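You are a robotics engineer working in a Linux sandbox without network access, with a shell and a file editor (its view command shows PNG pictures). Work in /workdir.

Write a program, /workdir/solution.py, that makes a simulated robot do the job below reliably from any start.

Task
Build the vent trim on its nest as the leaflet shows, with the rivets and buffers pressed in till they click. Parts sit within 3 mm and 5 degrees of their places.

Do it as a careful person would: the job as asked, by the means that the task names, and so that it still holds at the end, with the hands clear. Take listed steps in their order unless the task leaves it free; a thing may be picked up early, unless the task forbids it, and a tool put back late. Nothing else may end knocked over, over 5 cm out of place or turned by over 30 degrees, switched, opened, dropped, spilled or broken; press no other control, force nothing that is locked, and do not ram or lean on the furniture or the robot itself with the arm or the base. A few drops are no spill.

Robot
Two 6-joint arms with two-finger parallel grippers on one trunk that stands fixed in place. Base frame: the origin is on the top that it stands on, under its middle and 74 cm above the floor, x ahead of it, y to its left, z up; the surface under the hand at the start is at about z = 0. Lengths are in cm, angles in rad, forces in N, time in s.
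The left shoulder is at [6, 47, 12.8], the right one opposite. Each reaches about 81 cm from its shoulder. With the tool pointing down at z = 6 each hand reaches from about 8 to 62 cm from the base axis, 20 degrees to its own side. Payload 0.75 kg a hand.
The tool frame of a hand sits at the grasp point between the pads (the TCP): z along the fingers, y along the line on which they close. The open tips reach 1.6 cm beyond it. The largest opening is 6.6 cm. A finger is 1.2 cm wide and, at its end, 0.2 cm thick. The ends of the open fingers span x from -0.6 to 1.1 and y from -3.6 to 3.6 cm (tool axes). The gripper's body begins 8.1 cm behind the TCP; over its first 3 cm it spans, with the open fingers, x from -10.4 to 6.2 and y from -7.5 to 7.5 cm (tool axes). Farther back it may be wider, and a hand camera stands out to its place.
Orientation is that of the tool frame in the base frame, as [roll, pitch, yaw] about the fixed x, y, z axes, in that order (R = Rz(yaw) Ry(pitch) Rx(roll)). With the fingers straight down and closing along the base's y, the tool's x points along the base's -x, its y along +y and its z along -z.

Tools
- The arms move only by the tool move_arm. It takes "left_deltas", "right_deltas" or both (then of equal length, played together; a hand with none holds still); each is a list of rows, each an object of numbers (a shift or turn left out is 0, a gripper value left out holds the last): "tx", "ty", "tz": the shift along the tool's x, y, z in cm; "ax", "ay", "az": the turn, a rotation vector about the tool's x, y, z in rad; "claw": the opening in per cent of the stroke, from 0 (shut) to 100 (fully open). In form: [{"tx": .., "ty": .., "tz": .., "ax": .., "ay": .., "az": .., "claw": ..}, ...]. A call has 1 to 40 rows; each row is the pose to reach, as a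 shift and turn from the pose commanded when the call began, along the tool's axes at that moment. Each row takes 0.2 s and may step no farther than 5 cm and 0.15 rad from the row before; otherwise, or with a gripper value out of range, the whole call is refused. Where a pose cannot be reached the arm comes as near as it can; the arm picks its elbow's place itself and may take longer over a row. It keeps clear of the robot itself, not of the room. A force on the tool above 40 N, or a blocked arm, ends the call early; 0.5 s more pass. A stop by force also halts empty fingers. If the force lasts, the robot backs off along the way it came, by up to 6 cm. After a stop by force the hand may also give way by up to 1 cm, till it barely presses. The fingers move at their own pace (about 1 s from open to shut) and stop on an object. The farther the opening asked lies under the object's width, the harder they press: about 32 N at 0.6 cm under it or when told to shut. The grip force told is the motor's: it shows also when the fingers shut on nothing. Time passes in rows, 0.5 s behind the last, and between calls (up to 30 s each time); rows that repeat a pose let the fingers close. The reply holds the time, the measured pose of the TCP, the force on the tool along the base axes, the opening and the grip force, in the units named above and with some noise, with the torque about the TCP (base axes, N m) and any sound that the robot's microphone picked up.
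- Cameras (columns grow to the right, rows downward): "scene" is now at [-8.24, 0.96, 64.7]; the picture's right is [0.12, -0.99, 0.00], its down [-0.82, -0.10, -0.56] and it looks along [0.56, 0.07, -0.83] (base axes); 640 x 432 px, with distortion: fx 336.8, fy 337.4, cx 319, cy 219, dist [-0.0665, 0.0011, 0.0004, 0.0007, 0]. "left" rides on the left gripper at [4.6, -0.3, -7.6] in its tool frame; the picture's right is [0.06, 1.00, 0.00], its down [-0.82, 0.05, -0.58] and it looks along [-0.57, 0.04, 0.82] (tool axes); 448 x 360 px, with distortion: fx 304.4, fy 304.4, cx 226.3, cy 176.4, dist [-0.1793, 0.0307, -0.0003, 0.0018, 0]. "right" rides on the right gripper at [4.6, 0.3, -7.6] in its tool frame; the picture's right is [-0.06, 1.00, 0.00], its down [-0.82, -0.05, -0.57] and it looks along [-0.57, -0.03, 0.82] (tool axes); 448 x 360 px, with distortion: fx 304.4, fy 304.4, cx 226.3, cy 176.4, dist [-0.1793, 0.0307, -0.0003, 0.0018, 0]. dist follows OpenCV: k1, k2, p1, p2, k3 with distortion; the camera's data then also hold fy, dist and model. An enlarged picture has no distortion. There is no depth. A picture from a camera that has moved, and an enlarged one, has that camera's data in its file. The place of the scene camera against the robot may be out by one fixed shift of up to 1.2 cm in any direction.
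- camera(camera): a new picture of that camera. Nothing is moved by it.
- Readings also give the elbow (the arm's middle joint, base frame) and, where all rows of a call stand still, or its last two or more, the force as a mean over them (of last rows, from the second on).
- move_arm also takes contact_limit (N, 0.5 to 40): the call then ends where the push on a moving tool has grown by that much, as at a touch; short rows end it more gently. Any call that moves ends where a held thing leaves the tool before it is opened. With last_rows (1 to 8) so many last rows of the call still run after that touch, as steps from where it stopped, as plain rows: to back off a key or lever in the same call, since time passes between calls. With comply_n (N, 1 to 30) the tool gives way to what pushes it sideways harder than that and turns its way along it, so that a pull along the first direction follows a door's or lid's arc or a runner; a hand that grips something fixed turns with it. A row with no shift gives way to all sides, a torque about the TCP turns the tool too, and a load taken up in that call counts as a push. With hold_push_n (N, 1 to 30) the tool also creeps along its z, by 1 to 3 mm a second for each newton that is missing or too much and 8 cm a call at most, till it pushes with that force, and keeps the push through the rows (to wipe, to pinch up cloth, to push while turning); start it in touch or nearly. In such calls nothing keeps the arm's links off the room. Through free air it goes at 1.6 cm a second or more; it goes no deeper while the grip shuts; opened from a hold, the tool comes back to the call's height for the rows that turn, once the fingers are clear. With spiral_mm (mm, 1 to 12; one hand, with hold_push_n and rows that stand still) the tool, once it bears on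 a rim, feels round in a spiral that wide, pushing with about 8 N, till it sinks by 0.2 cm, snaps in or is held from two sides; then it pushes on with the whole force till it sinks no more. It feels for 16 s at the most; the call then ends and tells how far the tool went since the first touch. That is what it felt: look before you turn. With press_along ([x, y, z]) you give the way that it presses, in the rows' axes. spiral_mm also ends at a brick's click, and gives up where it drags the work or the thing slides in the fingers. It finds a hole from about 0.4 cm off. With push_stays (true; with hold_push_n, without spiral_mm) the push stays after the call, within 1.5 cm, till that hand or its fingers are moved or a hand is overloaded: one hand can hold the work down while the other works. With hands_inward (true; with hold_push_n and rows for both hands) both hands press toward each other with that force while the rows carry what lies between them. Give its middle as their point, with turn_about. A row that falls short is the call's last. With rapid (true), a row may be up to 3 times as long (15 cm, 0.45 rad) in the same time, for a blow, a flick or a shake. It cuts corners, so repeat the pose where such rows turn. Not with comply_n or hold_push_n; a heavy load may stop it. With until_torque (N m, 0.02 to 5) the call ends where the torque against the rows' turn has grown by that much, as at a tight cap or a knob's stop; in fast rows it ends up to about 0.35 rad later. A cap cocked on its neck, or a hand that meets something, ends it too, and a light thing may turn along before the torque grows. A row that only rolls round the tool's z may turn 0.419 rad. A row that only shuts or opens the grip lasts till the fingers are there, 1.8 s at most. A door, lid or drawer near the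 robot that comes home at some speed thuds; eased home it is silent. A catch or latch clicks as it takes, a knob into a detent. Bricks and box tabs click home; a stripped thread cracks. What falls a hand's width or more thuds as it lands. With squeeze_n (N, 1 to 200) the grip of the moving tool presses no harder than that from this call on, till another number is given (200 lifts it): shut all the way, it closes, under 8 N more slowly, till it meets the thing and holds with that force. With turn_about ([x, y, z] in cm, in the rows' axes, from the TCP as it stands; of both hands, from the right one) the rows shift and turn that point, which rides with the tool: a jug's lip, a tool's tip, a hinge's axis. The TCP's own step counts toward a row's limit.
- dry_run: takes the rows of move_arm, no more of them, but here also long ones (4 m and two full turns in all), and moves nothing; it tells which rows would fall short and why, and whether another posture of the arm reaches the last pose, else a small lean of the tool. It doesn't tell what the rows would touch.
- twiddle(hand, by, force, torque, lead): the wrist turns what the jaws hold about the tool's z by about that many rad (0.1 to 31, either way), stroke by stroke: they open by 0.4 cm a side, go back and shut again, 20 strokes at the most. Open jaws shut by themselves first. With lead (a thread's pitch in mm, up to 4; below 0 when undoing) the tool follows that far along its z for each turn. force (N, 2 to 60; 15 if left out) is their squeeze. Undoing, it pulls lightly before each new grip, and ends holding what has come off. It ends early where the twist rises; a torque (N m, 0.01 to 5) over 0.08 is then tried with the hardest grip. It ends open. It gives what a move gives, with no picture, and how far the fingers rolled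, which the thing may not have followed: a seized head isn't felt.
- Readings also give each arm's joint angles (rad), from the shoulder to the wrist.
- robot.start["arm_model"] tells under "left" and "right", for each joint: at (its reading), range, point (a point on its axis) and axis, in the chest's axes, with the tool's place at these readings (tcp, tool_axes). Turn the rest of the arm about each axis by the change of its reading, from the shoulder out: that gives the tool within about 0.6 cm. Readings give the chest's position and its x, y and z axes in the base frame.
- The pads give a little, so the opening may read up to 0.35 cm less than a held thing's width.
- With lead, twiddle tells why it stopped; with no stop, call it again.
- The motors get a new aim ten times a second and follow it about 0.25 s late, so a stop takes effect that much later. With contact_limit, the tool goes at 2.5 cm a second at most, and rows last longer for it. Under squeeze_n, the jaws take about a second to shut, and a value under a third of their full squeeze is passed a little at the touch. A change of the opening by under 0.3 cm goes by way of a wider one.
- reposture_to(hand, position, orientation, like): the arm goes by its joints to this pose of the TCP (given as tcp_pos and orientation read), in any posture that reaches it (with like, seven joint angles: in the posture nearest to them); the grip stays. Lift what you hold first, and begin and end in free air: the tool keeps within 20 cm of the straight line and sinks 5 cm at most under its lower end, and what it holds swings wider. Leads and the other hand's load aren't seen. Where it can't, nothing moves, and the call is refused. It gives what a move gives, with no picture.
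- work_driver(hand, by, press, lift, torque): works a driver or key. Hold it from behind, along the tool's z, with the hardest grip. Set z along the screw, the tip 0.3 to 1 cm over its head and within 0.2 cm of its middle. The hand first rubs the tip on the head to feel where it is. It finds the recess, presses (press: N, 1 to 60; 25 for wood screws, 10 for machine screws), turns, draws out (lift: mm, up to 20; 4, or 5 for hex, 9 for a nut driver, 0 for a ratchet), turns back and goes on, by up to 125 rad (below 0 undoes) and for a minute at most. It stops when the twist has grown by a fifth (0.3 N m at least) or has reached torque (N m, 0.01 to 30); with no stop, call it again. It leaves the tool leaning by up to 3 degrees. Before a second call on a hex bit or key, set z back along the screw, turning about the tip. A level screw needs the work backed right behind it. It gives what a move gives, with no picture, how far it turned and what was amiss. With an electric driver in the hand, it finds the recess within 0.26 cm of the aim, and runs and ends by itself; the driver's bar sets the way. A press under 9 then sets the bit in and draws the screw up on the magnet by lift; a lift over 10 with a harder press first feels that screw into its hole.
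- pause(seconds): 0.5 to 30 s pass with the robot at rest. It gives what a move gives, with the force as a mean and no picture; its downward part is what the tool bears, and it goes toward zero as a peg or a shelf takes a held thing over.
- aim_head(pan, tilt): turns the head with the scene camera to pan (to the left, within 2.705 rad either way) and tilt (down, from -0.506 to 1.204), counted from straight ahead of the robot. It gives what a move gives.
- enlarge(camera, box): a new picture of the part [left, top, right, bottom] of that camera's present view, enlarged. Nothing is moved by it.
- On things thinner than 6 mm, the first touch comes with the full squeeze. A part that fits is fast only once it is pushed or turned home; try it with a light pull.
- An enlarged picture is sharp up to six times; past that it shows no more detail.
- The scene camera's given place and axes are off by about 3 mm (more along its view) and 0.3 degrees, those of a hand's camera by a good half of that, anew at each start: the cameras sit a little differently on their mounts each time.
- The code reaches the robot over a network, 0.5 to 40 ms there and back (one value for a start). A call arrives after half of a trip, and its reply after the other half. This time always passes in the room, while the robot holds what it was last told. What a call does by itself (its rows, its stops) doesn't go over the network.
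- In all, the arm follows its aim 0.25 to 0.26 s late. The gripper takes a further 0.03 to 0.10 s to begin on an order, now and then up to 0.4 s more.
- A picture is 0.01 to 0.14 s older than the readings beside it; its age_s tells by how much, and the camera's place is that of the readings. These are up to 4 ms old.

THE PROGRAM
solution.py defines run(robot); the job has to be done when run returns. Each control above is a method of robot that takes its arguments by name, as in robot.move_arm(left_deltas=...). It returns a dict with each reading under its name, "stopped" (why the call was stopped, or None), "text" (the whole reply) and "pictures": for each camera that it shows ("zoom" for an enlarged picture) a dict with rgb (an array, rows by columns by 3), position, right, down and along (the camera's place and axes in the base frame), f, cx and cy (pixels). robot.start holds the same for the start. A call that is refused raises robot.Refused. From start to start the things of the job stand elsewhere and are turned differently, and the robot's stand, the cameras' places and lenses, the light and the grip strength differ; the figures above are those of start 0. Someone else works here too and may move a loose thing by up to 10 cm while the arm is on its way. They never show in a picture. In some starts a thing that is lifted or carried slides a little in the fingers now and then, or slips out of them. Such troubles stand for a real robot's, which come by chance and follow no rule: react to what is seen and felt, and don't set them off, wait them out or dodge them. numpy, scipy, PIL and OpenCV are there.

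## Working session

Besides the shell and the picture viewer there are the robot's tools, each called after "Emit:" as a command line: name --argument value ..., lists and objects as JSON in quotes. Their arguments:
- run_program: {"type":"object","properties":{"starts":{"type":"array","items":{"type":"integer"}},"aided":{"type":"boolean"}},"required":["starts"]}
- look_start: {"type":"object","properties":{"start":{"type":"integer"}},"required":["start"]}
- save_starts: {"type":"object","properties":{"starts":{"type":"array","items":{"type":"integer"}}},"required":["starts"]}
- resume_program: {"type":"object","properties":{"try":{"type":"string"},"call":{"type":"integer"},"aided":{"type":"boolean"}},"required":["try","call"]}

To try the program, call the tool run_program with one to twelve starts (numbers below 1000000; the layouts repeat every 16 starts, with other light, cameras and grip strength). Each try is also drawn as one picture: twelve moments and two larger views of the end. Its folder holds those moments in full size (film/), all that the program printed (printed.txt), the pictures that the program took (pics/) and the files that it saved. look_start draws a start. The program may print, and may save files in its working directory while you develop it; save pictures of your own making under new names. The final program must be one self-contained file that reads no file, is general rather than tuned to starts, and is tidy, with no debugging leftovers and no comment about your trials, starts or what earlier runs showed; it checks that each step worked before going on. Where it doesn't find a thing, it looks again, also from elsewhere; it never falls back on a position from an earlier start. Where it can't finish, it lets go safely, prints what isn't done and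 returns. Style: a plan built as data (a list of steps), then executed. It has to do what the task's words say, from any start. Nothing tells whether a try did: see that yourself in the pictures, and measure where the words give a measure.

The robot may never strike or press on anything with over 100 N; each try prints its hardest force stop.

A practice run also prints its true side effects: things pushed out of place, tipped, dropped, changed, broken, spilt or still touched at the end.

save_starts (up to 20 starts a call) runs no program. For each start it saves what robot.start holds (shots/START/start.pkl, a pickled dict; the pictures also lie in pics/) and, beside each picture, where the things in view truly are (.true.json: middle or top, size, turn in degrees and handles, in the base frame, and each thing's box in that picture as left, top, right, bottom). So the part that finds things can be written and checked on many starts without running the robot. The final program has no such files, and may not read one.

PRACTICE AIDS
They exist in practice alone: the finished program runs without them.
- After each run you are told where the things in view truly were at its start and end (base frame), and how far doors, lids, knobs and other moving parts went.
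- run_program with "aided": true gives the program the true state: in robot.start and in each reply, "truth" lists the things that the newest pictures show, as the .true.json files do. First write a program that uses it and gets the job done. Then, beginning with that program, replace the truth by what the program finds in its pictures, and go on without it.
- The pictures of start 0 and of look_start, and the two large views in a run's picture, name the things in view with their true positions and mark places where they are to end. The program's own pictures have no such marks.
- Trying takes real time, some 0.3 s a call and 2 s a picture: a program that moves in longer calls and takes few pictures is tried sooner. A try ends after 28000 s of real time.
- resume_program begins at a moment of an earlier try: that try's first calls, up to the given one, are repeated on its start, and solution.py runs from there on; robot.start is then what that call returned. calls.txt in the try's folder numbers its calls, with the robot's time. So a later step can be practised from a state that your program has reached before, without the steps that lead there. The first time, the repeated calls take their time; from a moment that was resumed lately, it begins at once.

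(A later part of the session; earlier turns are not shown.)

```bash
cd /workdir/dev; cat src/d_vision.py src/e_belief.py src/f_arm.py
```

```text
# ------------------------------------------------------------------ fitting shapes to pictures

Fit = namedtuple("Fit", "twist information support seen surprise")


class Picture:
    """A picture with its lens model; points are given in the camera's frame."""

    def __init__(self, data):
        self.rgb = np.asarray(data["rgb"], np.float32)
        self.size = np.array(self.rgb.shape[1::-1])
        self.focal = np.array([data["f"], data.get("fy", data["f"])])
        self.centre = np.array([data["cx"], data["cy"]])
        self.distortion = np.array(data.get("dist", np.zeros(5)), float)
        left, _, right = np.linalg.svd(np.c_[data["right"], data["down"], data["along"]])
        self.read_pose = shift(*data["position"])
        self.read_pose[:3, :3] = left @ right

    def project(self, points):
        flat = points[..., :2] / np.maximum(points[..., 2:], 1e-3)
        square = np.minimum((flat ** 2).sum(-1, keepdims=True), 2.5)
        k1, k2, p1, p2 = self.distortion[:4]
        scale = 1 + k1 * square + k2 * square ** 2 + 2 * flat.clip(-2, 2) @ [[p2], [p1]]
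        return (flat * scale + square * [p2, p1]) * self.focal + self.centre

    def rays(self, pixels):
        flat = ((np.array(pixels, float) - self.centre) / self.focal).reshape(-1, 1, 2)
        flat = (cv2.undistortPoints(flat, np.eye(3), self.distortion) if len(flat) else flat).reshape(-1, 2)
        return np.c_[flat, np.ones(len(flat))]

    def on_level(self, camera, pixels, level):
        """Where the rays through pixels meet a level plane, for a camera at that pose."""
        rays = self.rays(pixels) @ camera[:3, :3].T
        return camera[:3, 3] + rays * (level - camera[Z, 3]) / np.minimum(rays[:, 2:], -0.01)

    def shows(self, pixels, border=4):
        return ((pixels > border) & (pixels < self.size - 1 - border)).all(-1)

    @cached_property
    def smooth(self):
        return cv2.GaussianBlur(self.rgb, (0, 0), 0.9)

    @cached_property
    def grain(self):
        """The brightness slope that noise alone gives."""
        return 0.15 + 1.5 * np.median(np.abs(self.smooth[:, 2:] - self.smooth[:, :-2])[::3, ::3]) / 2

    @cached_property
    def edge_map(self):
        """Thin sharp edges; the two channels hold twice the angle of their normal."""
        def slopes(image):
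            return (cv2.Sobel(image, -1, 1, 0) + 1j * cv2.Sobel(image, -1, 0, 1)) / 8

        fine = (slopes(self.smooth) ** 2).mean(-1)
        wide = np.abs((slopes(cv2.GaussianBlur(self.rgb, (0, 0), 3.0)) ** 2).mean(-1))
        slope = np.sqrt(fine)
        strength = (np.abs(slope) - 1.15 * np.sqrt(wide)) / self.grain
        thin = cv2.Canny(np.int16(50 * slope.real), np.int16(50 * slope.imag),
                         75 * self.grain, 125 * self.grain, L2gradient=True) > 0
        edges = thin * np.clip(strength / 2.5 - 0.2, 0, 1) * fine / (np.abs(fine) + 1e-9)
        return np.dstack([edges.real, edges.imag]).astype(np.float32)

    def nearest_edges(self, pixels, normals, reach):
        """Offset along each normal to the best edge within reach, and how clear that edge is."""
        steps = np.arange(-np.ceil(reach.max()) - 6, np.ceil(reach.max()) + 7)
        lines = pixels[:, None] + steps[:, None] * normals[:, None]
        along = normals[:, None, ::-1] * [1, -1]
        profiles = [sample(self.smooth, lines + side * along) for side in (-1.5, 0, 1.5)]
        profile, drift = np.mean(profiles, 0), length(profiles[2] - profiles[0])[:, 5:-5] / (3 * np.sqrt(3))
        slope = length(profile[:, 5:-3] - profile[:, 3:-5]) / (2 * np.sqrt(3))
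        wide = length(profile[:, 8:] - profile[:, :-8]) / (8 * np.sqrt(3))
        before, peak, after = slope[:, :-2], slope[:, 1:-1], slope[:, 2:]
        aligned = (peak > before) & (peak >= after) & (drift < 0.5 * peak + 0.5 * self.grain)
        strength = aligned * np.maximum(peak - 1.15 * wide[:, 1:-1], 0) / self.grain
        offset = steps[5:-5] + 0.5 * (after - before) / np.maximum(2 * peak - before - after, 1e-6)
        merit = np.sqrt(strength) * np.exp(-(offset / reach[:, None]) ** 2)
        best = np.arange(len(pixels)), merit.argmax(1)
        return offset[best].clip(steps[0], steps[-1]), np.clip(strength[best] / 1.2 - 0.4, 0, 1)


def sample(image, pixels):
    return cv2.remap(image, pixels.astype(np.float32), None, cv2.INTER_LINEAR, borderMode=cv2.BORDER_REPLICATE)


class Contour:
    """The visible outline of a shape in a picture, and how a small twist of the shape moves it."""
    MOST_POINTS = 450

    def __init__(self, picture, shape, pose, hidden=None):
        eye = np.linalg.inv(pose)[:3, 3]
        point, tangent, outward, weight = shape.outline(eye)
        keep = np.flatnonzero(picture.shows(picture.project(apply(pose, point))))
        stride = max(1, round(len(keep) / self.MOST_POINTS))
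        keep = keep[::stride]
        clear = point[keep] + 0.06 * outward[keep] + 0.25 * unit(eye - point[keep])
        keep = keep[~shape.hides(clear, eye)]
        if hidden:
            keep = keep[~hidden(apply(pose, point[keep]))]
        point, tangent, outward, self.weight = point[keep], tangent[keep], outward[keep], weight[keep]
        self.seen = self.weight.sum() * stride * EDGE_STEP
        self.pixels = picture.project(apply(pose, point))
        moves = [tangent, outward, *np.eye(3), *[np.cross(axis, point) for axis in np.eye(3)]]
        flows = (picture.project(apply(pose, [point + 1e-3 * move for move in moves])) - self.pixels).transpose(1, 2, 0) * 1e3
        self.normals, self.flow = unit(flows[:, ::-1, 0] * [1, -1]), flows[..., 2:]
        self.slope = np.einsum("ni,nij->nj", self.normals, self.flow)
        self.noise = shape.softness * np.hypot(0.45, 0.018 * picture.focal[0] / length(eye - point))
        silhouette = np.abs(((eye - point) * outward).sum(1)) < 1e-6
        self.swell = silhouette * np.sign((flows[..., 1] * self.normals).sum(1)) * 1.5 * self.noise

    def stiffness(self):
        """The mean square of the outline's shift in pixels, as a quadratic form of the twist."""
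        return self.slope.T @ (self.weight[:, None] * self.slope) / self.weight.sum()

    def importance(self):
        """Weights that favour edges of a rare direction, such as the ends of a long part."""
        common = self.normals.T @ (self.weight[:, None] * self.normals) / self.weight.sum()
        rarity = (self.normals @ np.linalg.inv(common + 0.05 * np.eye(2)) * self.normals).sum(1)
        return self.weight * rarity / (self.weight @ rarity)


def rough_twist(picture, contour, spread):
    """The twist within the spread that lays the contour on edges best, by an annealed random search."""
    random = np.random.default_rng(0)
    prior, stiffness = np.linalg.inv(spread), contour.stiffness()
    few = slice(None, None, 1 + len(contour.pixels) // 250)
    pixels, flow, weight = contour.pixels[few], contour.flow[few], contour.importance()[few]
    angle = 2 * heading(contour.normals[few])
    wanted = np.c_[np.cos(angle), np.sin(angle)].astype(np.float32)
    finest = max(1.3, 1.3 * np.median(contour.noise))
    widest = np.clip(0.3 * np.sqrt(np.trace(stiffness @ spread)), finest, 3 * finest + 3)
    twists = random.normal(size=(1500, 6)) @ np.linalg.cholesky(spread).T * np.linspace(0, 1.8, 1500)[:, None] ** 0.5
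    for blur in np.geomspace(widest, finest, 4):
        field = cv2.GaussianBlur(picture.edge_map, (0, 0), blur) * np.float32(2.5 * blur)
        for step in (0.8, 0.5, 0.3):
            places = pixels + (twists @ flow.reshape(-1, 6).T).reshape(len(twists), -1, 2)
            match = np.einsum("tni,ni->tn", sample(field, places), wanted).clip(0, 1) @ weight / weight.sum()
            best = twists[np.argsort(0.004 * ((twists @ prior) * twists).sum(1) - match)[:40]]
            scatter = np.linalg.cholesky(np.linalg.inv(4 * prior + stiffness / (step * blur) ** 2))
            twists = np.r_[best, np.repeat(best, 7, 0) + random.normal(size=(280, 6)) @ scatter.T]
    return twists[0]


def fit_shape(picture, shape, pose, spread, hidden):
    """Fits a shape, expected at a pose in the camera's frame with a covariance, to the picture.

    Glare and rounded edges make an outline swell or shrink; that is fitted too, as a seventh unknown.
    """
    state, prior = np.zeros(7), block_diag(np.linalg.inv(spread), 1.0)
    contour = Contour(picture, shape, pose, hidden)
    if len(contour.pixels) >= 15 and np.trace(contour.stiffness() @ spread) > np.median(contour.noise) ** 2:
        state[:6] = rough_twist(picture, contour, spread)
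    for reach in (5.0, 3.5, 3.0):
        contour = Contour(picture, shape, pose @ from_twist(state[:6]), hidden)
        if len(contour.pixels) < 15:
            return Fit(state[:6], np.zeros((6, 6)), 0.0, 0.0, 0.0)
        offset, clarity = picture.nearest_edges(contour.pixels, contour.normals, reach * contour.noise)
        offset, slope = offset - contour.swell * state[6], np.c_[contour.slope, contour.swell]
        independent = np.clip(contour.seen / 0.6, 4, 12) / contour.weight.sum()
        for _ in range(4):
            agreement = clarity * np.exp(-(offset / (0.8 * reach * contour.noise)) ** 2)
            weighted = slope.T * (independent * contour.weight * agreement / contour.noise ** 2)
            certainty = weighted @ slope + prior
            step = np.linalg.solve(certainty, weighted @ offset - prior @ state)
            state, offset = state + step, offset - slope @ step
    twist, prior = state[:6], prior[:6, :6]
    information = np.linalg.inv(np.linalg.inv(certainty)[:6, :6]) - prior
    support = np.average(agreement, weights=contour.weight * contour.importance())
    return Fit(twist, information, support, contour.seen, twist @ prior @ twist)


def sweep(picture, camera, kind, rest, centre, reach, count, mask=True):
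    """The best poses for a thing that rests, turned any way, within reach of a centre.

    The picture's edges and the shape's outline are both cast on a level plane and correlated.
    """
    shape = kind.shape
    points = apply(rest, shape.edges[:, 0])
    radius, level = length(points[:, :2]).max(), centre[Z] + 0.8 * points[:, Z].max()
    cell = max(0.08, radius / 40, np.max(reach) / 150)
    span = np.ceil(np.broadcast_to(reach, 2) / cell).astype(int)
    half = span + int((radius + 1.5) / cell)
    size = [fft.next_fast_len(2 * cells + 1) for cells in half]

    def cast(pixels, normals, weights, origin):
        places = picture.on_level(camera, pixels, level) - centre
        steps = picture.on_level(camera, pixels + normals[:, ::-1] * [1, -1], level) - centre - places
        cells = np.rint(places[:, :2] / cell).astype(int)
        keep = (np.abs(cells) <= half).all(1)
        grid = np.zeros(size, np.complex64)
        np.add.at(grid, tuple((cells[keep] + origin).T), (np.exp(2j * heading(steps)) * weights * length(steps))[keep])
        return grid / np.float32(cell)

    rows, columns = np.nonzero(picture.edge_map.any(-1) & mask)
    edges = picture.edge_map[rows, columns]
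    normals = np.c_[np.cos(heading(edges) / 2), np.sin(heading(edges) / 2)]
    field = 3 * ndimage.gaussian_filter(cast(np.c_[columns, rows], normals, length(edges), half), 1.1)
    field = fft.fft2(field / np.maximum(np.abs(field), 1))
    found = []
    alike = len(kind.symmetries) if abs(rest[Z, Z]) > 0.99 else 1
    for yaw in np.arange(0, 2 * np.pi / alike, 2.2 * cell / radius):
        pose = shift(*centre) @ turn(Z, yaw) @ rest
        contour = Contour(picture, shape, between(camera, pose))
        if len(contour.pixels) >= 15:
            template = cast(contour.pixels, contour.normals, contour.importance(), half - span)
            scores = fft.ifft2(field * fft.fft2(template).conj()).real[:2 * span[X] + 1, :2 * span[Y] + 1]
            best = np.unravel_index(scores.argmax(), scores.shape)
            found.append((scores[best] / max(np.abs(template).sum(), 1e-6), shift(*(best - span) * cell) @ pose))
    poses = []
    for score, pose in sorted(found, key=lambda item: -item[0]):
        corners = apply(pose, shape.corners)
        if all(length(corners - apply(other, shape.corners)).max() > 10 * cell for _, other in poses):
            poses.append((score, pose))
    return poses[:count]
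# ------------------------------------------------------------------ what is known, and how well


class Belief:
    """A Kalman filter over all unknown errors. A frame is anything with pose() and unknowns()."""

    def __init__(self):
        self.mean, self.covariance = np.zeros(0), np.zeros((0, 0))

    def add(self, sigma):
        first = len(self.mean)
        self.mean = np.r_[self.mean, np.zeros(len(sigma))]
        self.covariance = block_diag(self.covariance, np.diag(np.square(sigma)))
        return np.arange(first, len(self.mean))

    def relate(self, base, frame):
        """The frame's pose in the base frame, and its twist for a change of each unknown."""
        poses = base.pose(), frame.pose()
        pose, slope = between(*poses), np.zeros((6, len(self.mean)))
        for which, moved in enumerate((base, frame)):
            for i in moved.unknowns():
                self.mean[i] += 1e-3
                nudged = (moved.pose(), poses[1]) if which == 0 else (poses[0], moved.pose())
                self.mean[i] -= 1e-3
                change = between(pose, between(*nudged))
                spin = (change - change.T)[[2, 0, 1], [1, 2, 0]] / 2
                slope[:, i] += np.r_[change[:3, 3], spin] * 1e3
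        return pose, slope

    def spread(self, slope):
        return slope @ self.covariance @ slope.T

    def update(self, slope, spread, fit):
        """Takes in a fit that was made with this spread as its prior."""
        gain = self.covariance @ slope.T @ np.linalg.inv(spread)
        remaining = np.linalg.inv(np.linalg.inv(spread) + fit.information)
        self.mean += gain @ fit.twist
        self.covariance -= gain @ (spread - remaining) @ gain.T
        self.covariance = (self.covariance + self.covariance.T) / 2

    def redefine(self, index, slope):
        """Makes these unknowns zero-mean errors that follow the present ones by the given slope."""
        self.mean[index] = 0
        self.covariance[index] = slope @ self.covariance
        self.covariance[:, index] = self.covariance @ slope.T

    def loosen(self, index, covariance):
        self.covariance[np.ix_(index, index)] += covariance

    def fade(self, index, kept, sigma):
        self.mean[index] *= kept
        self.covariance[index] *= kept
        self.covariance[:, index] *= kept
        self.loosen(index, np.diag(np.square(sigma)) * (1 - kept ** 2))


class Frame:
    """A frame given by a function for its pose and the unknowns which that function reads."""

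    def __init__(self, pose, index=()):
        self.pose, self.index = pose, index

    def unknowns(self):
        return self.index


TABLE = Frame(shift)


class Body:
    """A thing whose pose is followed; it rests on the table, on another body or in a hand."""

    def __init__(self, belief):
        self.belief, self.index = belief, belief.add(np.zeros(6))
        self.kind, self.shape, self.parent, self.anchor = None, None, TABLE, np.eye(4)

    def local_pose(self):
        return self.anchor @ from_twist(self.belief.mean[self.index])

    def pose(self):
        return self.parent.pose() @ self.local_pose()

    def centre(self):
        return apply(self.pose(), self.shape.corners).mean(0)

    def unknowns(self):
        return [*self.parent.unknowns(), *self.index]

    def set(self, kind, local_pose, parent=TABLE):
        self.kind, self.shape, self.parent, self.anchor = kind, kind.shape, parent, local_pose
        self.belief.fade(self.index, 0.0, np.zeros(6))

    def hand_to(self, parent):
        self.anchor, slope = self.belief.relate(parent, self)
        self.parent = parent
        self.belief.redefine(self.index, slope)

    def fold(self):
        self.anchor = self.local_pose()
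        self.belief.mean[self.index] = 0

    def leeway(self, sigma):
        """The covariance of its twist for shifts and turns of these sizes along its parent's axes.

        A turn counts as the way that it moves the body's far end.
        """
        turned = self.local_pose()[:3, :3]
        axes = block_diag(turned, turned / length(self.shape.corners).max())
        return axes.T @ np.diag(np.square(sigma)) @ axes

    def loosen(self, sigma):
        self.belief.loosen(self.index, self.leeway(sigma))
# ------------------------------------------------------------------ moving an arm

STROKE = 6.6
CAMERA_AT = {"left": (4.647, -0.278, -7.605), "right": (4.647, 0.278, -7.605)}
FLEX = [0.02] * 3 + [0.001] * 3
COMPLIANCE = np.array([3.0, 2.85, 3.0, 9.0, 7.5, 9.0]) / 1e5      # rad per N cm
FRICTION = np.array([5.0, 2.6, 6.0, 1.6, 2.0, 4.5]) / 1e3         # lag of each joint, in rad
FRICTION_BY_LOAD = np.array([0, 1.35, 0, 0, 0, 0]) / 1e5          # more lag, in rad per N cm


class Trouble(Exception):
    """A step did not go as planned."""


def gravity_torque(side, joints):
    """The torque that the arm's own weight puts on each joint, in N cm."""
    frames = joint_frames(side, joints)
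    shoulder, elbow, wrist, tool = (frames[i][:3, 3] for i in (1, 2, 3, 5))
    centres = np.array([(shoulder + 2 * elbow) / 3, (elbow + wrist) / 2, (wrist + tool) / 2])
    return np.array([np.cross(centres[first:] - frame[:3, 3], -7.85 * UP).sum(0) @ frame[:3, axis]
                     for frame, axis, first in zip(frames, JOINT_AXES, (0, 0, 1, 2, 2, 2))])


def moved_balls(pose, balls):
    centres = apply(pose, balls[:, :3])
    return np.concatenate([centres, np.broadcast_to(balls[:, 3:], centres.shape[:-1] + (1,))], -1)


class Arm:
    """An arm as a frame: pose() is where its tool truly is, which the readings only come near."""

    def __init__(self, cell, side):
        self.cell, self.belief, self.side = cell, cell.belief, side
        self.zeros = self.belief.add([0.025, 0.012, 0.012, 0.06, 0.06, 0.06])
        self.base = self.belief.add([0.7, 0.7, 0.25, 0.005, 0.005])
        self.flex = self.belief.add(FLEX)
        self.mount = self.belief.add([0.2] * 3 + [0.004] * 3)
        tool, lens = self.told_pose(cell.robot.start), cell.lenses[side].read_pose
        self.offset = shift(*(lens[:3, 3] - apply(tool, CAMERA_AT[side])[0]))       # of pictures against readings
        self.camera_seat = between(self.offset @ tool, lens)
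        self.read(cell.robot.start)
        self.friction, self.sag = FRICTION.copy(), np.zeros(6)      # both are refined with every move
        self.command = self.aim(self.joints)
        self.held, self.held_width = None, 0.0

    def told_pose(self, reply):
        roll, pitch, yaw = reply[self.side + "_orientation"]
        return shift(*reply[self.side + "_tcp_pos"]) @ turn(Z, yaw) @ turn(Y, pitch) @ turn(X, roll)

    def read(self, reply):
        self.joints = joints_for(self.side, self.offset @ self.told_pose(reply))
        self.width, self.posture = reply[self.side + "_width"], list(reply[self.side + "_joint angles"])

    def unknowns(self):
        return [*self.zeros, *self.base, *self.flex]

    def footing(self):
        """How the whole arm is shifted and tilted on its stand."""
        shoulder = shift(*SHOULDER[self.side])
        return shoulder @ from_twist(np.r_[self.belief.mean[self.base], 0]) @ np.linalg.inv(shoulder)

    def pose(self):
        errors = self.belief.mean
        return self.footing() @ tool_pose(self.side, self.joints + errors[self.zeros]) @ from_twist(errors[self.flex])

    def tip(self):
        return self.pose() @ TIP

    def joints_at(self, tips):
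        """The joint readings at which the fingertips truly have these poses."""
        errors = self.belief.mean
        poses = between(self.footing(), tips) @ np.linalg.inv(from_twist(errors[self.flex]) @ TIP)
        return joints_for(self.side, poses) - errors[self.zeros]

    def link_balls(self, joints):
        frames = joint_frames(self.side, joints)
        upper = np.array([(ELBOW_OFFSET * share ** 3, 0, UPPER_ARM * share, 4.2) for share in (0.7, 0.85, 1)])
        fore = np.array([(0, 0, FOREARM * share, 4.0) for share in np.arange(1, 7) / 7])
        return np.concatenate([moved_balls(frames[1], upper), moved_balls(frames[2], fore)], -2)

    def balls(self):
        hand = moved_balls(self.pose(), np.r_[HAND_BALLS, finger_balls(round(self.width, 1))[::3]])
        return np.r_[self.link_balls(self.joints), hand]

    def aim(self, joints, trend=0.0, push=0.0):
        """The pose to command so that joints which move this way stop at these angles, pushing down so hard."""
        torque = gravity_torque(self.side, joints)
        if push:
            true = joints + self.belief.mean[self.zeros]
            torque += push * tool_jacobian(self.side, true, (tool_pose(self.side, true) @ TIP)[:3, 3])[Z]
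        lag = trend * (self.friction + FRICTION_BY_LOAD * np.abs(torque))
        return tool_pose(self.side, joints + lag + self.sag - COMPLIANCE * torque)

    def send(self, commands, opening=None):
        for first in range(0, len(commands), 40):
            batch = commands[first:first + 40]
            rows = [dict(zip(("tx", "ty", "tz", "ax", "ay", "az"), to_twist(between(self.command, pose)).tolist()))
                    for pose in batch]
            if opening is not None:
                rows[0]["claw"] = float(np.clip(100 * opening / STROKE, 0, 100))
            reply = self.cell.act("move_arm", **{self.side + "_deltas": rows})
            self.command = batch[-1]
            if reply["stopped"] or "out of reach" in reply["text"]:
                self.command = self.aim(self.joints)
                self.synchronise()
                raise Trouble(reply["stopped"] or "the arm fell short")

    def follow(self, tips, pushes=0.0, opening=None):
        """Takes the fingertips through poses, one to a row. The last row eases off, so that no joint creeps on."""
        commands, last, trend = [self.command], self.joints, np.zeros(6)
        for joints, push in zip(self.joints_at(tips), np.broadcast_to(pushes, len(tips))):
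            if np.isnan(joints).any():
                raise Trouble("a pose is out of reach")
            trend, last = np.clip(trend + (joints - last) / 1e-3, -1, 1), joints
            commands += list(straight(commands[-1], self.aim(joints, trend, push), 4.8, 0.14))
        travelled = length(tips[-1, :3, 3] - self.tip()[:3, 3]) / 15 + length(last - self.joints)
        self.belief.fade(self.flex, np.exp(-travelled ** 2), FLEX)
        self.send([*commands[1:], commands[-1], self.aim(last, 0.0, push)], opening)
        if not np.any(pushes):
            short = np.clip(last - self.joints, -0.006, 0.006) * (np.abs(trend) == 1)
            self.friction, self.sag = self.friction + 0.08 * trend * short, self.sag + 0.2 * short

    def slide(self, tip, pace=1.0, opening=None):
        """A straight move of the fingertips; pace is the step for each row."""
        self.follow(straight(self.tip(), tip, pace, 0.08 * pace, eased=True), opening=opening)

    def settle(self, tip, within=0.12, opening=None):
        """A straight move, repeated until the fingertips are truly there."""
        for _ in range(4):
            self.slide(tip, opening=opening)
            if length(between(self.tip(), tip)[:3, 3]) < within:
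                break

    def synchronise(self):
        """Rows count from the commanded pose, which is not told; a move to a given pose makes it known."""
        self.sag = np.zeros(6)
        pose = self.aim(self.joints)
        angles = np.array([np.arctan2(pose[Z, Y], pose[Z, Z]), -np.arcsin(pose[Z, X]), heading(pose[:, X])])
        with suppress(Trouble):
            self.cell.act("reposture_to", hand=self.side, position=pose[:3, 3].tolist(),
                          orientation=angles.tolist(), like=self.posture)
            self.command = pose

    def grip(self, opening):
        self.send([self.command], opening)


def straight(start, end, step, turn_step, eased=False):
    """Poses from start (left out) to end."""
    twist = to_twist(between(start, end))
    count = int(max(length(twist[:3]) / step, length(twist[3:]) / turn_step) + 1)
    shares = ease(count) if eased else np.arange(1, count + 1) / count
    return np.array([start @ from_twist(twist * share) for share in shares])


def ease(count):
    """Shares of a way, for at least count steps, that begin and end gently."""
    steps = np.r_[0.3, np.ones(max(count - 1, 0)), 0.5, 0.2]
    return np.cumsum(steps) / steps.sum()
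```

```bash
cd /workdir/dev; cat src/g_cell.py src/h_routes.py src/j_grasps.py
```

```text
# ------------------------------------------------------------------ the work cell

JITTER = np.diag([0.012] * 3 + [0.0008] * 3) ** 2
STILL = [0.0] * 6
RESTING = [0.4, 0.4, 0.01, 0.01, 0.01, 0.4]         # how a thing may have slid on its support
ASKEW = [0.3, 0.3, 0.3, 0.5, 0.5, 0.5]              # how it may have slipped or tipped
FALLEN = [1.0, 1.0, 1.2, 2.0, 2.0, 0.8]             # how it may lie on other things
SEEN, WELL_SEEN = 0.5, 0.75                         # shares of an outline that the picture bears out
BENCH = np.array([65.0, 43.0])                      # half the bench's length and depth, about the nest

POLE_BALLS = np.array([(0, 0, -1, 6.0), (0, 0, 5, 4.5)] + [(-0.25 * z, 0, z, 3.8) for z in range(10, 50, 5)])
FOOT_BALLS = np.array([(0, 0, 2, 7.5), (0, 0, 11, 7.0), (0, 0, 17, 5.0), (-11, 0, 2, 8.0)]
                      + [(8 * np.cos(a), 8 * np.sin(a), 0, 2.4) for a in np.arange(20) * np.pi / 10])
STAND_BALLS = np.concatenate([POLE_BALLS] + [FOOT_BALLS + [x, y, 0, 0] for x, y, _ in SHOULDER.values()])


Verdict = namedtuple("Verdict", "support seen surprise")


def behind(balls, points, eye):
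    """Which points lie behind any of the balls, seen from the eye."""
    depth = unit(eye - points) @ (eye - balls[:, :3]).T
    return ((length(eye - balls[:, :3]) ** 2 - depth ** 2 < balls[:, 3] ** 2)
            & (depth > 0) & (depth < length(eye - points)[:, None] + balls[:, 3] / 2)).any(1)


class View:
    """A fresh picture as a frame; it holds until an arm moves."""

    def __init__(self, cell, camera, picture):
        self.cell, self.camera, self.picture, self.arm = cell, camera, picture, cell.arms.get(camera)
        self.errors = self.arm.mount if self.arm else cell.scene_errors

    def unknowns(self):
        return [*(self.arm.unknowns() if self.arm else ()), *self.errors]

    def pose(self):
        error = from_twist(self.cell.belief.mean[self.errors])
        if self.arm:
            return self.arm.pose() @ self.arm.camera_seat @ error
        return self.picture.read_pose @ error

    def pixels(self, points):
        return self.picture.project(apply(np.linalg.inv(self.pose()), points))

    def hidden(self, points, ignore=None):
        """Which points, in the base frame, lie behind the robot or a known thing."""
        eye = self.pose()[:3, 3]
        rays = unit(eye - points)
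        solids = [(body.pose(), body.shape) for body in self.cell.bodies if body is not ignore]
        balls = [STAND_BALLS]
        for arm in self.cell.arms.values():
            solids.append((arm.pose(), finger_shape(round(arm.width, 1), grown=0.08)))
            balls.append(arm.link_balls(arm.joints))
            if arm is not self.arm:
                balls.append(moved_balls(arm.pose(), HAND_BALLS))
        hidden = behind(np.concatenate(balls), points, eye)
        for pose, shape in solids:
            inward = np.linalg.inv(pose)
            hidden[~hidden] = shape.hides(apply(inward, (points + 0.25 * rays)[~hidden]), apply(inward, eye)[0])
        return hidden

    def visible(self, points, ignore=None):
        points = points[self.picture.shows(self.pixels(points))]
        return points[~self.hidden(points, ignore)]

    def unexplained(self):
        """A mask of the pixels that lie on the outline of no known thing."""
        mask, eye = np.ones(self.picture.size[::-1], np.uint8), self.pose()[:3, 3]
        points = np.concatenate([self.cell.in_sight(self.camera, body) for body in self.cell.bodies])
        for pixel, radius in zip(self.pixels(points), 0.18 * self.picture.focal[0] / length(points - eye)):
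            cv2.circle(mask, np.rint(pixel).astype(int), round(radius), 0, -1)
        return mask > 0

    def bare(self, level):
        """A mask of the pixels that should show the bare bench or, at its level, the bare nest."""
        pixels = np.stack(np.meshgrid(*[np.arange(2, size, 4) for size in self.picture.size]), -1)
        points = self.picture.on_level(self.pose(), pixels.reshape(-1, 2), level)
        local = apply(np.linalg.inv(self.cell.known(NEST)[0].pose()), points)
        bare = NEST.shape.inside(local - 0.1 * UP) if level else (np.abs(local[:, :2]) < BENCH - 1.5).all(1)
        bare[bare] = ~self.hidden(points[bare])
        bare = cv2.erode(np.uint8(bare).reshape(pixels.shape[:2]), np.ones((3, 3)))
        return cv2.resize(bare, self.picture.size, interpolation=cv2.INTER_NEAREST) > 0


class Cell:
    """The robot and everything it knows about its surroundings."""

    def __init__(self, robot):
        self.robot, self.belief, self.heard, self.last_seen = robot, Belief(), "", {}
        self.bodies, self.fitted, self.failures = [], [], []        # failures: where a part could not be had
        self.random, self.wide_searches = np.random.default_rng(0), 0
        self.lenses = {camera: Picture(data) for camera, data in robot.start["pictures"].items()}
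        self.scene_errors = self.belief.add([0.7] * 3 + [0.005] * 3)
        self.arms = {side: Arm(self, side) for side in SHOULDER}
        self.spare = Body(self.belief)

    def act(self, control, **arguments):
        try:
            reply = getattr(self.robot, control)(**arguments)
        except self.robot.Refused as refusal:
            raise Trouble(str(refusal)) from refusal
        for arm in self.arms.values():
            arm.read(reply)
        self.heard += reply["text"]
        return reply

    def known(self, kind):
        return [body for body in self.bodies if body.kind is kind]

    def loose(self, kind):
        return [body for body in self.known(kind) if body not in self.fitted]

    def forget(self, body):
        self.bodies.remove(body)
        self.last_seen[body.kind] = body.pose()

    def doubt(self, point):
        return sum(length(place - point) < 1 for place in self.failures)

    def remember(self):
        return self.belief.mean.copy(), self.belief.covariance.copy(), [body.anchor for body in self.bodies]

    def recall(self, memory):
        self.belief.mean, self.belief.covariance = memory[0].copy(), memory[1].copy()
        for body, anchor in zip(self.bodies, memory[2]):
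            body.anchor = anchor

    def other(self, arm):
        return next(other for other in self.arms.values() if other is not arm)

    # Looking

    def outlook(self, camera):
        """What a camera would see now, without taking a picture."""
        return View(self, camera, self.lenses[camera])

    def look(self, camera, points=None, margin=1.0):
        """A picture; with points, one enlarged to show those of them that are in view."""
        if points is None:
            return self.view(camera, Picture(self.robot.camera(camera=camera)["pictures"][camera]))
        outlook = self.outlook(camera)
        size = outlook.picture.size
        pixels = outlook.pixels(points).clip(0, size)
        border = margin * outlook.picture.focal[0] / length(points - outlook.pose()[:3, 3]).min()
        share = np.clip(((np.ptp(pixels, axis=0) + 2 * border) / size).max(), 1 / 6, 1)
        if share > 0.85:
            return self.look(camera)
        return self.enlarge(camera, (pixels.min(0) + pixels.max(0)) / 2, share)

    def enlarge(self, camera, centre, share):
        size = self.lenses[camera].size
        corner = np.clip(centre - share * size / 2, 0, size - share * size)
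        frame = np.rint(np.r_[corner, corner + share * size]).astype(int).tolist()
        return self.view(camera, Picture(self.robot.enlarge(camera=camera, box=frame)["pictures"]["zoom"]))

    def view(self, camera, picture):
        """A hand's picture also tells where the arm has crept to since its last reading."""
        view = View(self, camera, picture)
        if view.arm:
            view.arm.joints = joints_for(camera, view.picture.read_pose @ np.linalg.inv(view.arm.camera_seat))
        return view

    def fit(self, view, body):
        """Fits a body to a view. Returns the fit and a function that takes it into the belief."""
        pose, slope = self.belief.relate(view, body)
        spread, camera = self.belief.spread(slope) + JITTER, view.pose()
        fit = fit_shape(view.picture, body.shape, pose, spread, lambda points: view.hidden(apply(camera, points), body))

        def accept():
            self.belief.update(slope, spread, fit)
            body.fold()

        return fit, accept

    def observe(self, view, body):
        fit, accept = self.fit(view, body)
        if fit.support > SEEN and fit.surprise < 30:
            accept()
        return fit

    def judge(self, views, body, leeway):
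        """Takes in views of a body that has moved by about the leeway, and sums up their fits."""
        body.loosen(leeway)
        _, _, support, seen, surprise = zip(*[self.observe(view, body) for view in views])
        return Verdict(np.average(support, weights=np.sqrt(seen) + 1e-9), sum(seen), max(surprise))

    def examine(self, views, body, leeway):
        """Takes in views of a body, which is held to have moved only if that fits them better."""
        before, outcomes = self.remember(), []
        for scale, handicap in ((0, 0.0), (1, 0.04), (3, 0.1)):
            self.recall(before)
            support, _, surprise = self.judge(views, body, scale * np.array(leeway))
            outcomes.append((support - handicap - 0.01 * max(surprise - 10, 0), support, self.remember()))
            if outcomes[-1][0] > WELL_SEEN - handicap or not np.any(leeway):
                break
        _, support, memory = max(outcomes, key=lambda outcome: outcome[0])
        self.recall(memory)
        return support

    def in_sight(self, camera, body):
        """The points of a body's outline that a camera can see."""
        outlook, pose = self.outlook(camera), body.pose()
        outline = body.shape.outline(between(pose, outlook.pose())[:3, 3])[0]
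        return outlook.visible(apply(pose, outline[::4]), body)

    def track(self, body, cameras, leeway=STILL, beside=None):
        """Looks at a body with each camera that can see it; returns how well they bore it out, if any could."""
        views = []
        for camera in cameras:
            points = self.in_sight(camera, body)
            if len(points) >= 10:
                views.append(self.look(camera, points, 1.2 if beside is None else 2.0))
                if beside is not None:
                    self.observe(views[-1], beside)
        return self.examine(views, body, leeway) if views else None

    # Keeping clear

    def clearance(self, arm, ignore=()):
        """A function for the least gap between sets of balls and everything but the arm itself."""
        things = [body for body in self.bodies if body.kind is not LEAFLET and body not in (arm.held, *ignore)]
        cloud = np.concatenate([apply(body.pose(), body.shape.cloud) for body in things])
        tree = cKDTree(cloud, balanced_tree=False)
        other = self.other(arm)
        others = STAND_BALLS if other in ignore else np.r_[STAND_BALLS, other.balls() + [0, 0, 0, 2.0]]
        bench = np.linalg.inv(self.known(NEST)[0].pose())
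        boards = [body.shape.planes[0] @ np.linalg.inv(body.pose()) for body in self.known(LEAFLET)]

        def gap(balls):
            if len(balls) > 100:
                return np.concatenate([gap(some) for some in np.array_split(balls, 1 + len(balls) // 100)])
            centres, radii = balls[..., :3].reshape(-1, 3), balls[..., 3].ravel()
            distance = np.minimum(centres[:, Z], BENCH[X] - apply(bench, centres)[:, X])
            distance = np.minimum(distance, (cdist(centres, others[:, :3]) - others[:, 3]).min(1))
            for planes in boards:
                distance = np.minimum(distance, (centres @ planes[:, :3].T + planes[:, 3]).max(1) - 0.3)
            low = centres[:, Z] - radii < cloud[:, Z].max() + 1.5
            distance[low] = np.minimum(distance[low], tree.query(centres[low], eps=0.1, distance_upper_bound=6)[0])
            return (distance - radii).reshape(balls.shape[:-1]).min(-1)

        return gap
# ------------------------------------------------------------------ choosing poses and routes


def tip_pose(numbers):
    """A fingertip pose from x, y, z, yaw, sideways lean and lean (above zero with the camera up)."""
    x, y, z, yaw, sideways, lean = np.moveaxis(np.asarray(numbers, float), -1, 0)
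    return shift(x, y, z) @ turn(Z, yaw) @ turn(X, sideways) @ turn(Y, np.pi + lean)


def tip_numbers(pose):
    angles = (np.arctan2(-pose[..., X, Y], pose[..., Y, Y]), np.arcsin(pose[..., Z, Y].clip(-1, 1)), lean_of(pose))
    return np.concatenate([pose[..., :3, 3], np.stack(angles, -1)], -1)


def lean_of(pose):
    return np.arctan2(pose[..., Z, X], -pose[..., Z, Z])


def gaps_at(arm, gap, tips, opening, loaded=True):
    """The least gap around the arm, its hand and its load at each fingertip pose.

    The robot also keeps the hand, as it reads it, out of a ball about the arm's foot.
    """
    joints, hand = arm.joints_at(tips), np.r_[HAND_BALLS + [0, 0, 0, 0.3], finger_balls(round(opening, 1))]
    told = apply(tool_pose(arm.side, joints), hand[:, :3]) - SHOULDER[arm.side] + 7.2 * UP
    allowed = (length(told) - hand[:, 3] - np.where(np.arange(len(hand)) < len(HAND_BALLS), 8.2, 12.0)).min(-1)
    if arm.held and loaded:
        cloud = apply(arm.held.local_pose(), arm.held.shape.sparse_cloud)
        hand = np.r_[hand, np.c_[cloud, np.full(len(cloud), 0.3)]]
    balls = np.concatenate([arm.link_balls(joints), moved_balls(tips @ np.linalg.inv(TIP), hand)], -2)
    return np.minimum(gap(balls), allowed)


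def strain(arm, tips):
    """How awkward fingertip poses are for the arm; infinite where it cannot take them."""
    margin = joint_margin(arm.joints_at(tips))
    return np.where(margin > 0.06, 0.1 / np.maximum(margin, 0.06), np.inf)


def crowding(arm, gap, tips, opening, least):
    """How close fingertip poses bring the arm to things. Less than the least gap is a last resort."""
    gaps = gaps_at(arm, gap, tips, opening, loaded=False)
    return np.select([gaps > least, gaps > -0.12], [0.05 / (abs(gaps - least) + 0.05), 5 + 10 * (least - gaps)], np.inf)


def route(arm, goal, opening):
    """Fingertip poses, one to a row, that lead clear of everything to the goal, as low as may be."""
    gap, random = arm.cell.clearance(arm), arm.cell.random
    start, end = tip_numbers(arm.tip()), tip_numbers(goal)
    by_joints = tool_pose(arm.side, np.linspace(arm.joints, arm.joints_at(goal), 30))
    turned = np.unwrap(np.r_[start[3], tip_numbers(by_joints)[:, 3]])[-1]
    end[3] += 2 * np.pi * np.round((turned - end[3]) / (2 * np.pi))
    share = np.linspace(0, 1, 121)[:, None]
    ends = np.minimum(gaps_at(arm, gap, tip_pose([start, end]), opening) - 0.15, 1.2)
    least = np.interp(share[::3, 0], [0, 0.25, 0.75, 1], [ends[0], 1.2, 1.2, ends[1]])
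    margin = min(0.03, joint_margin(arm.joints) - 0.01)
    for attempt in range(1500):
        bends = np.zeros((2, 6))
        bends[:, Z] = 1.5 * attempt
        if attempt > 5:
            bends = random.normal(size=(2, 6)) * [14, 14, 12, 1.0, 0.25, 0.6] * min(0.3 + attempt / 200, 1.6)
            bends[:, Z] = np.abs(bends[:, Z]) + 2
        numbers = start + share * (end - start) + 4 * share * (1 - share) * (bends[0] + share * (bends[1] - bends[0]))
        tips = tip_pose(numbers)
        joints = arm.joints_at(tips)
        if joint_margin(joints).min() < margin or np.abs(np.diff(joints, axis=0)).max() > 0.2:
            continue
        if (gaps_at(arm, gap, tips[::3], opening) > least).all():
            steps = np.diff(numbers, axis=0)
            effort = np.r_[0, np.cumsum(np.max([length(steps[:, :3]) / 3.6, length(steps[:, 3:]) / 0.125,
                                                np.abs(np.diff(joints, axis=0)).max(1) / 0.2], 0))]
            shares = np.interp(ease(int(effort[-1]) + 1) * effort[-1], effort, share[:, 0])
            return tip_pose(np.transpose([np.interp(shares, share[:, 0], column) for column in numbers.T]))
    raise Trouble("there is no clear route")


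def travel(arm, goal, opening=None):
    arm.synchronise()
    if opening is not None and opening < arm.width - 1:
        arm.grip(opening)
    arm.follow(route(arm, goal, max(arm.width, opening or 0)), opening=opening)


def park(arm):
    """Takes the hand up beside the work, from where its camera still sees the nest."""
    nest = arm.cell.known(NEST)[0].pose()
    y = np.clip(SHOULDER[arm.side][Y], nest[Y, 3] - BENCH[X] + 18, None)
    goal = tip_pose([27, y, 24, heading(nest[:3, 3] - [27, y, 0]), 0, -0.25])
    if length(to_twist(between(arm.tip(), goal))) > 2:
        travel(arm, goal, None if arm.held else STROKE)


def viewpoints(arm, point, distance):
    """Clear fingertip poses from which the hand's camera looks at a point."""
    turns = tip_pose([(0, 0, 0, yaw, sideways, lean) for yaw in np.arange(12) * np.pi / 6
                      for sideways in (-0.35, 0, 0.35) for lean in (-0.3, 0.1, 0.5)])
    aim = between(TIP, arm.camera_seat) @ [0, -0.2 * distance, distance, 1]
    tips = shift(*(point - (turns @ aim)[:, :3]).T) @ turns
    tips = tips[strain(arm, tips) < 0.6]
    gap = arm.cell.clearance(arm, [arm.cell.other(arm)])
    return tips[gaps_at(arm, gap, tips, STROKE) > 3.3] if len(tips) else tips


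def face(cell, point, distance):
    """Has a hand's camera look at a point, across the scene camera's view and without blocking that."""
    scene, options = cell.outlook("scene").pose()[:3, 3], []
    inwards = [(body.shape, np.linalg.inv(body.pose())) for body in cell.bodies
               if body.kind in FIXTURES or body in cell.fitted and not body.kind.round]
    for arm in cell.arms.values():
        for tip in viewpoints(arm, point, distance):
            tool, joints = tip @ np.linalg.inv(TIP), arm.joints_at(tip)
            eye, spot = (tool @ arm.camera_seat)[:3, 3], point + 1.5 * np.r_[np.eye(3), -np.eye(3)[:2]]
            balls = np.r_[arm.link_balls(joints), moved_balls(tool, np.r_[HAND_BALLS, finger_balls(STROKE)])]
            blocked = sum(shape.hides(apply(inward, spot), apply(inward, eye)[0]) for shape, inward in inwards)
            cost = (4 * blocked.mean() + 2 * behind(balls, spot, scene).mean() + 0.1 * length(joints - arm.joints)
                    + (unit(eye - point) @ unit(scene - point)) ** 2 + min(cell.doubt(point), 1) * cell.random.random())
            options.append((cost, arm, tip))
    if not options:
        raise Trouble("no hand can look there")
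    _, arm, tip = min(options, key=lambda option: option[0])
    park(cell.other(arm))
    travel(arm, tip, STROKE)
    return arm
# ------------------------------------------------------------------ choosing grasps

HOVER = 3.5                                         # height from which a hand comes straight down
SPARE = 0.7                                         # how much wider than a part the fingers open

Move = namedtuple("Move", "cost body arm grasp width spot")         # without a spot, the part goes to its seat


def squared(kind, pose):
    """A round part's pose, rolled about its axis so that its y lies level."""
    if not kind.round:
        return pose
    return shift(*pose[:3, 3]) @ turn(Z, heading(pose[:3, Z])) @ turn(Y, tilt_of(pose))


def awkwardness(kind, tips, seating):
    """How ill fingertip poses suit a part. A stud is set with the camera low, so that it sees the stem."""
    lean, sideways = lean_of(tips), np.abs(tips[..., Z, Y])
    low, best, high = (-1.15, -0.7, -0.45) if seating and kind.round else (-0.9, 0.0, 0.74)
    return np.where((lean > low) & (lean < high) & (sideways < max(0.06, sideways.min() + 0.03)),
                    (lean - best) ** 2 + sideways, np.inf)


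def above(arm, tips, height=HOVER):
    """Fingertip poses raised by a height. Near the arm's foot, the way up slants away from it."""
    outward = (tips[..., :3, 3] - SHOULDER[arm.side]) * [1, 1, 0]
    slant = np.interp(length(outward), [14, 17], [0.5, 0])
    return shift(*(height * (UP + slant[..., None] * unit(outward))).T) @ tips


def access_costs(arm, gap, width, tips, costs=0.0):
    """Adds what it costs to come down to fingertip poses. Without gap, only reach and the bench count."""
    costs = costs + np.where(apply(tips @ np.linalg.inv(TIP), HAND_BALLS[:, :3])[..., Z].min(-1) > 2.7, 0, np.inf)
    for lift in (0, HOVER):
        keep = np.isfinite(costs)
        costs[keep] += strain(arm, above(arm, tips[keep], lift)) / 2
    for lift, spare, least in ((0, SPARE, 0.06), (HOVER, 2 * SPARE, 0.6)):
        keep = np.isfinite(costs)
        if gap and keep.any():
            costs[keep] += crowding(arm, gap, above(arm, tips[keep], lift), width + spare, least)
    return costs


def grasp_costs(arms, gaps, kind, grip, poses, seating=False, usable=(True, True)):
    """The cost for each arm, each pose of a part and each grasp of a grip."""
    tips = poses[:, None] @ grip.poses
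    costs = awkwardness(kind, tips, seating)
    return np.array([access_costs(arm, gap, grip.width, tips, np.where(use, costs, np.inf))
                     for arm, gap, use in zip(arms, gaps, usable)])


def release_poses(kind, seat):
    """The poses in which a part is let go at its seat; a stud then still stands proud."""
    return seat @ shift(z=PROUD * kind.round) @ kind.symmetries


def free_spots(shape, rest, gap):
    """Places on the bench with room around them, as poses of a shape that lies there in a given way."""
    x, y, yaw = np.reshape(np.meshgrid(np.arange(8, 52, 4), np.arange(-44, 48, 4), np.arange(12) * np.pi / 6), (3, -1))
    spots = shift(x, y) @ turn(Z, yaw) @ rest
    points = apply(spots, shape.sparse_cloud)
    points[..., Z] = 3.1
    return spots[gap(np.concatenate([points, np.full(points.shape[:2] + (1,), 3.0)], -1)) > 0]


class Planner:
    """Weighs the ways to bring one part to a seat."""

    def __init__(self, cell, body, seat):
        self.cell, self.body, self.kind, self.seat = cell, body, body.kind, seat
        self.arms = list(cell.arms.values())
        self.gaps = [cell.clearance(arm, [body, *self.arms]) for arm in self.arms]
        self.here = squared(body.kind, body.pose()) @ body.kind.symmetries
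        self.seating = self.costs(body.kind.grips[0], release_poses(body.kind, seat), seating=True).min(1)

    def costs(self, grip, poses, roughly=False, **options):
        return grasp_costs(self.arms, [None, None] if roughly else self.gaps, self.kind, grip, poses, **options)

    def either_way(self, grip, poses, roughly, usable):
        """The costs for a part at these poses or, if it looks the same then, turned half round."""
        half_turn = self.kind.symmetries[len(self.kind.symmetries) // 2]
        return np.minimum(*[self.costs(grip, ways, roughly, usable=usable) for ways in (poses, poses @ half_turn)])

    def move(self, grip, taking, putting, spot=None):
        """The cheapest move; after a failure, chance has a say, so that the same is not tried again."""
        luck = self.cell.random.random(taking.shape)
        costs = taking + putting[:, None] + self.cell.doubt(self.body.centre()) * (2 + luck)
        i, j, k = np.unravel_index(costs.argmin(), costs.shape)
        grasp = between(self.body.pose(), self.here[j] @ grip.poses[k])
        return Move(costs.min(), self.body, self.arms[i], grasp, grip.width, spot)

    def direct(self):
        grip = self.kind.grips[0]
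        return self.move(grip, self.costs(grip, self.here), self.seating)

    def staged(self, grip, extra):
        """Moves to free spots from where the part can be seated; they cost that much extra."""
        taking, spots = self.costs(grip, self.here), free_spots(self.kind.shape, self.kind.rests[0], self.gaps[0])
        laid = between(self.kind.rests[0], grip.laid)
        for roughly, keep in ((True, 80), (False, 5)):
            if len(spots):
                putting = self.either_way(grip, spots @ laid, roughly, np.isfinite(taking).any(1))
                again = self.either_way(self.kind.grips[0], spots, roughly, np.isfinite(self.seating))
                detour = length(spots[:, :2, 3] - self.seat[:2, 3]) + length(spots[:, :2, 3] - self.here[0, :2, 3])
                putting += ((1.5 * again + self.seating[:, None]).min((0, 2)) + detour / 200 + extra)[:, None]
                totals = (putting + taking.min(1)[:, None]).min((0, 2))
                best = np.argsort(totals)[:min(keep, np.isfinite(totals).sum())]
                spots, putting = spots[best], putting[:, best]
        return [self.move(grip, taking, putting[:, i], spot @ laid) for i, spot in enumerate(spots)]


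def plan_move(cell, bodies, seat):
    """The best move that brings one of the parts to the seat, or nearer to it."""
    planners = [Planner(cell, body, seat) for body in bodies]
    moves = [planner.direct() for planner in planners]
    for rank, grip in enumerate(bodies[0].kind.grips):
        if min(move.cost for move in moves) > 4:
            moves += [move for planner in planners for move in planner.staged(grip, 0.5 + 0.4 * rank)]
    best = min(moves, key=lambda move: move.cost)
    if not np.isfinite(best.cost):
        raise Trouble(f"no hand can bring the {best.body.kind.name} to its place")
    return best
```

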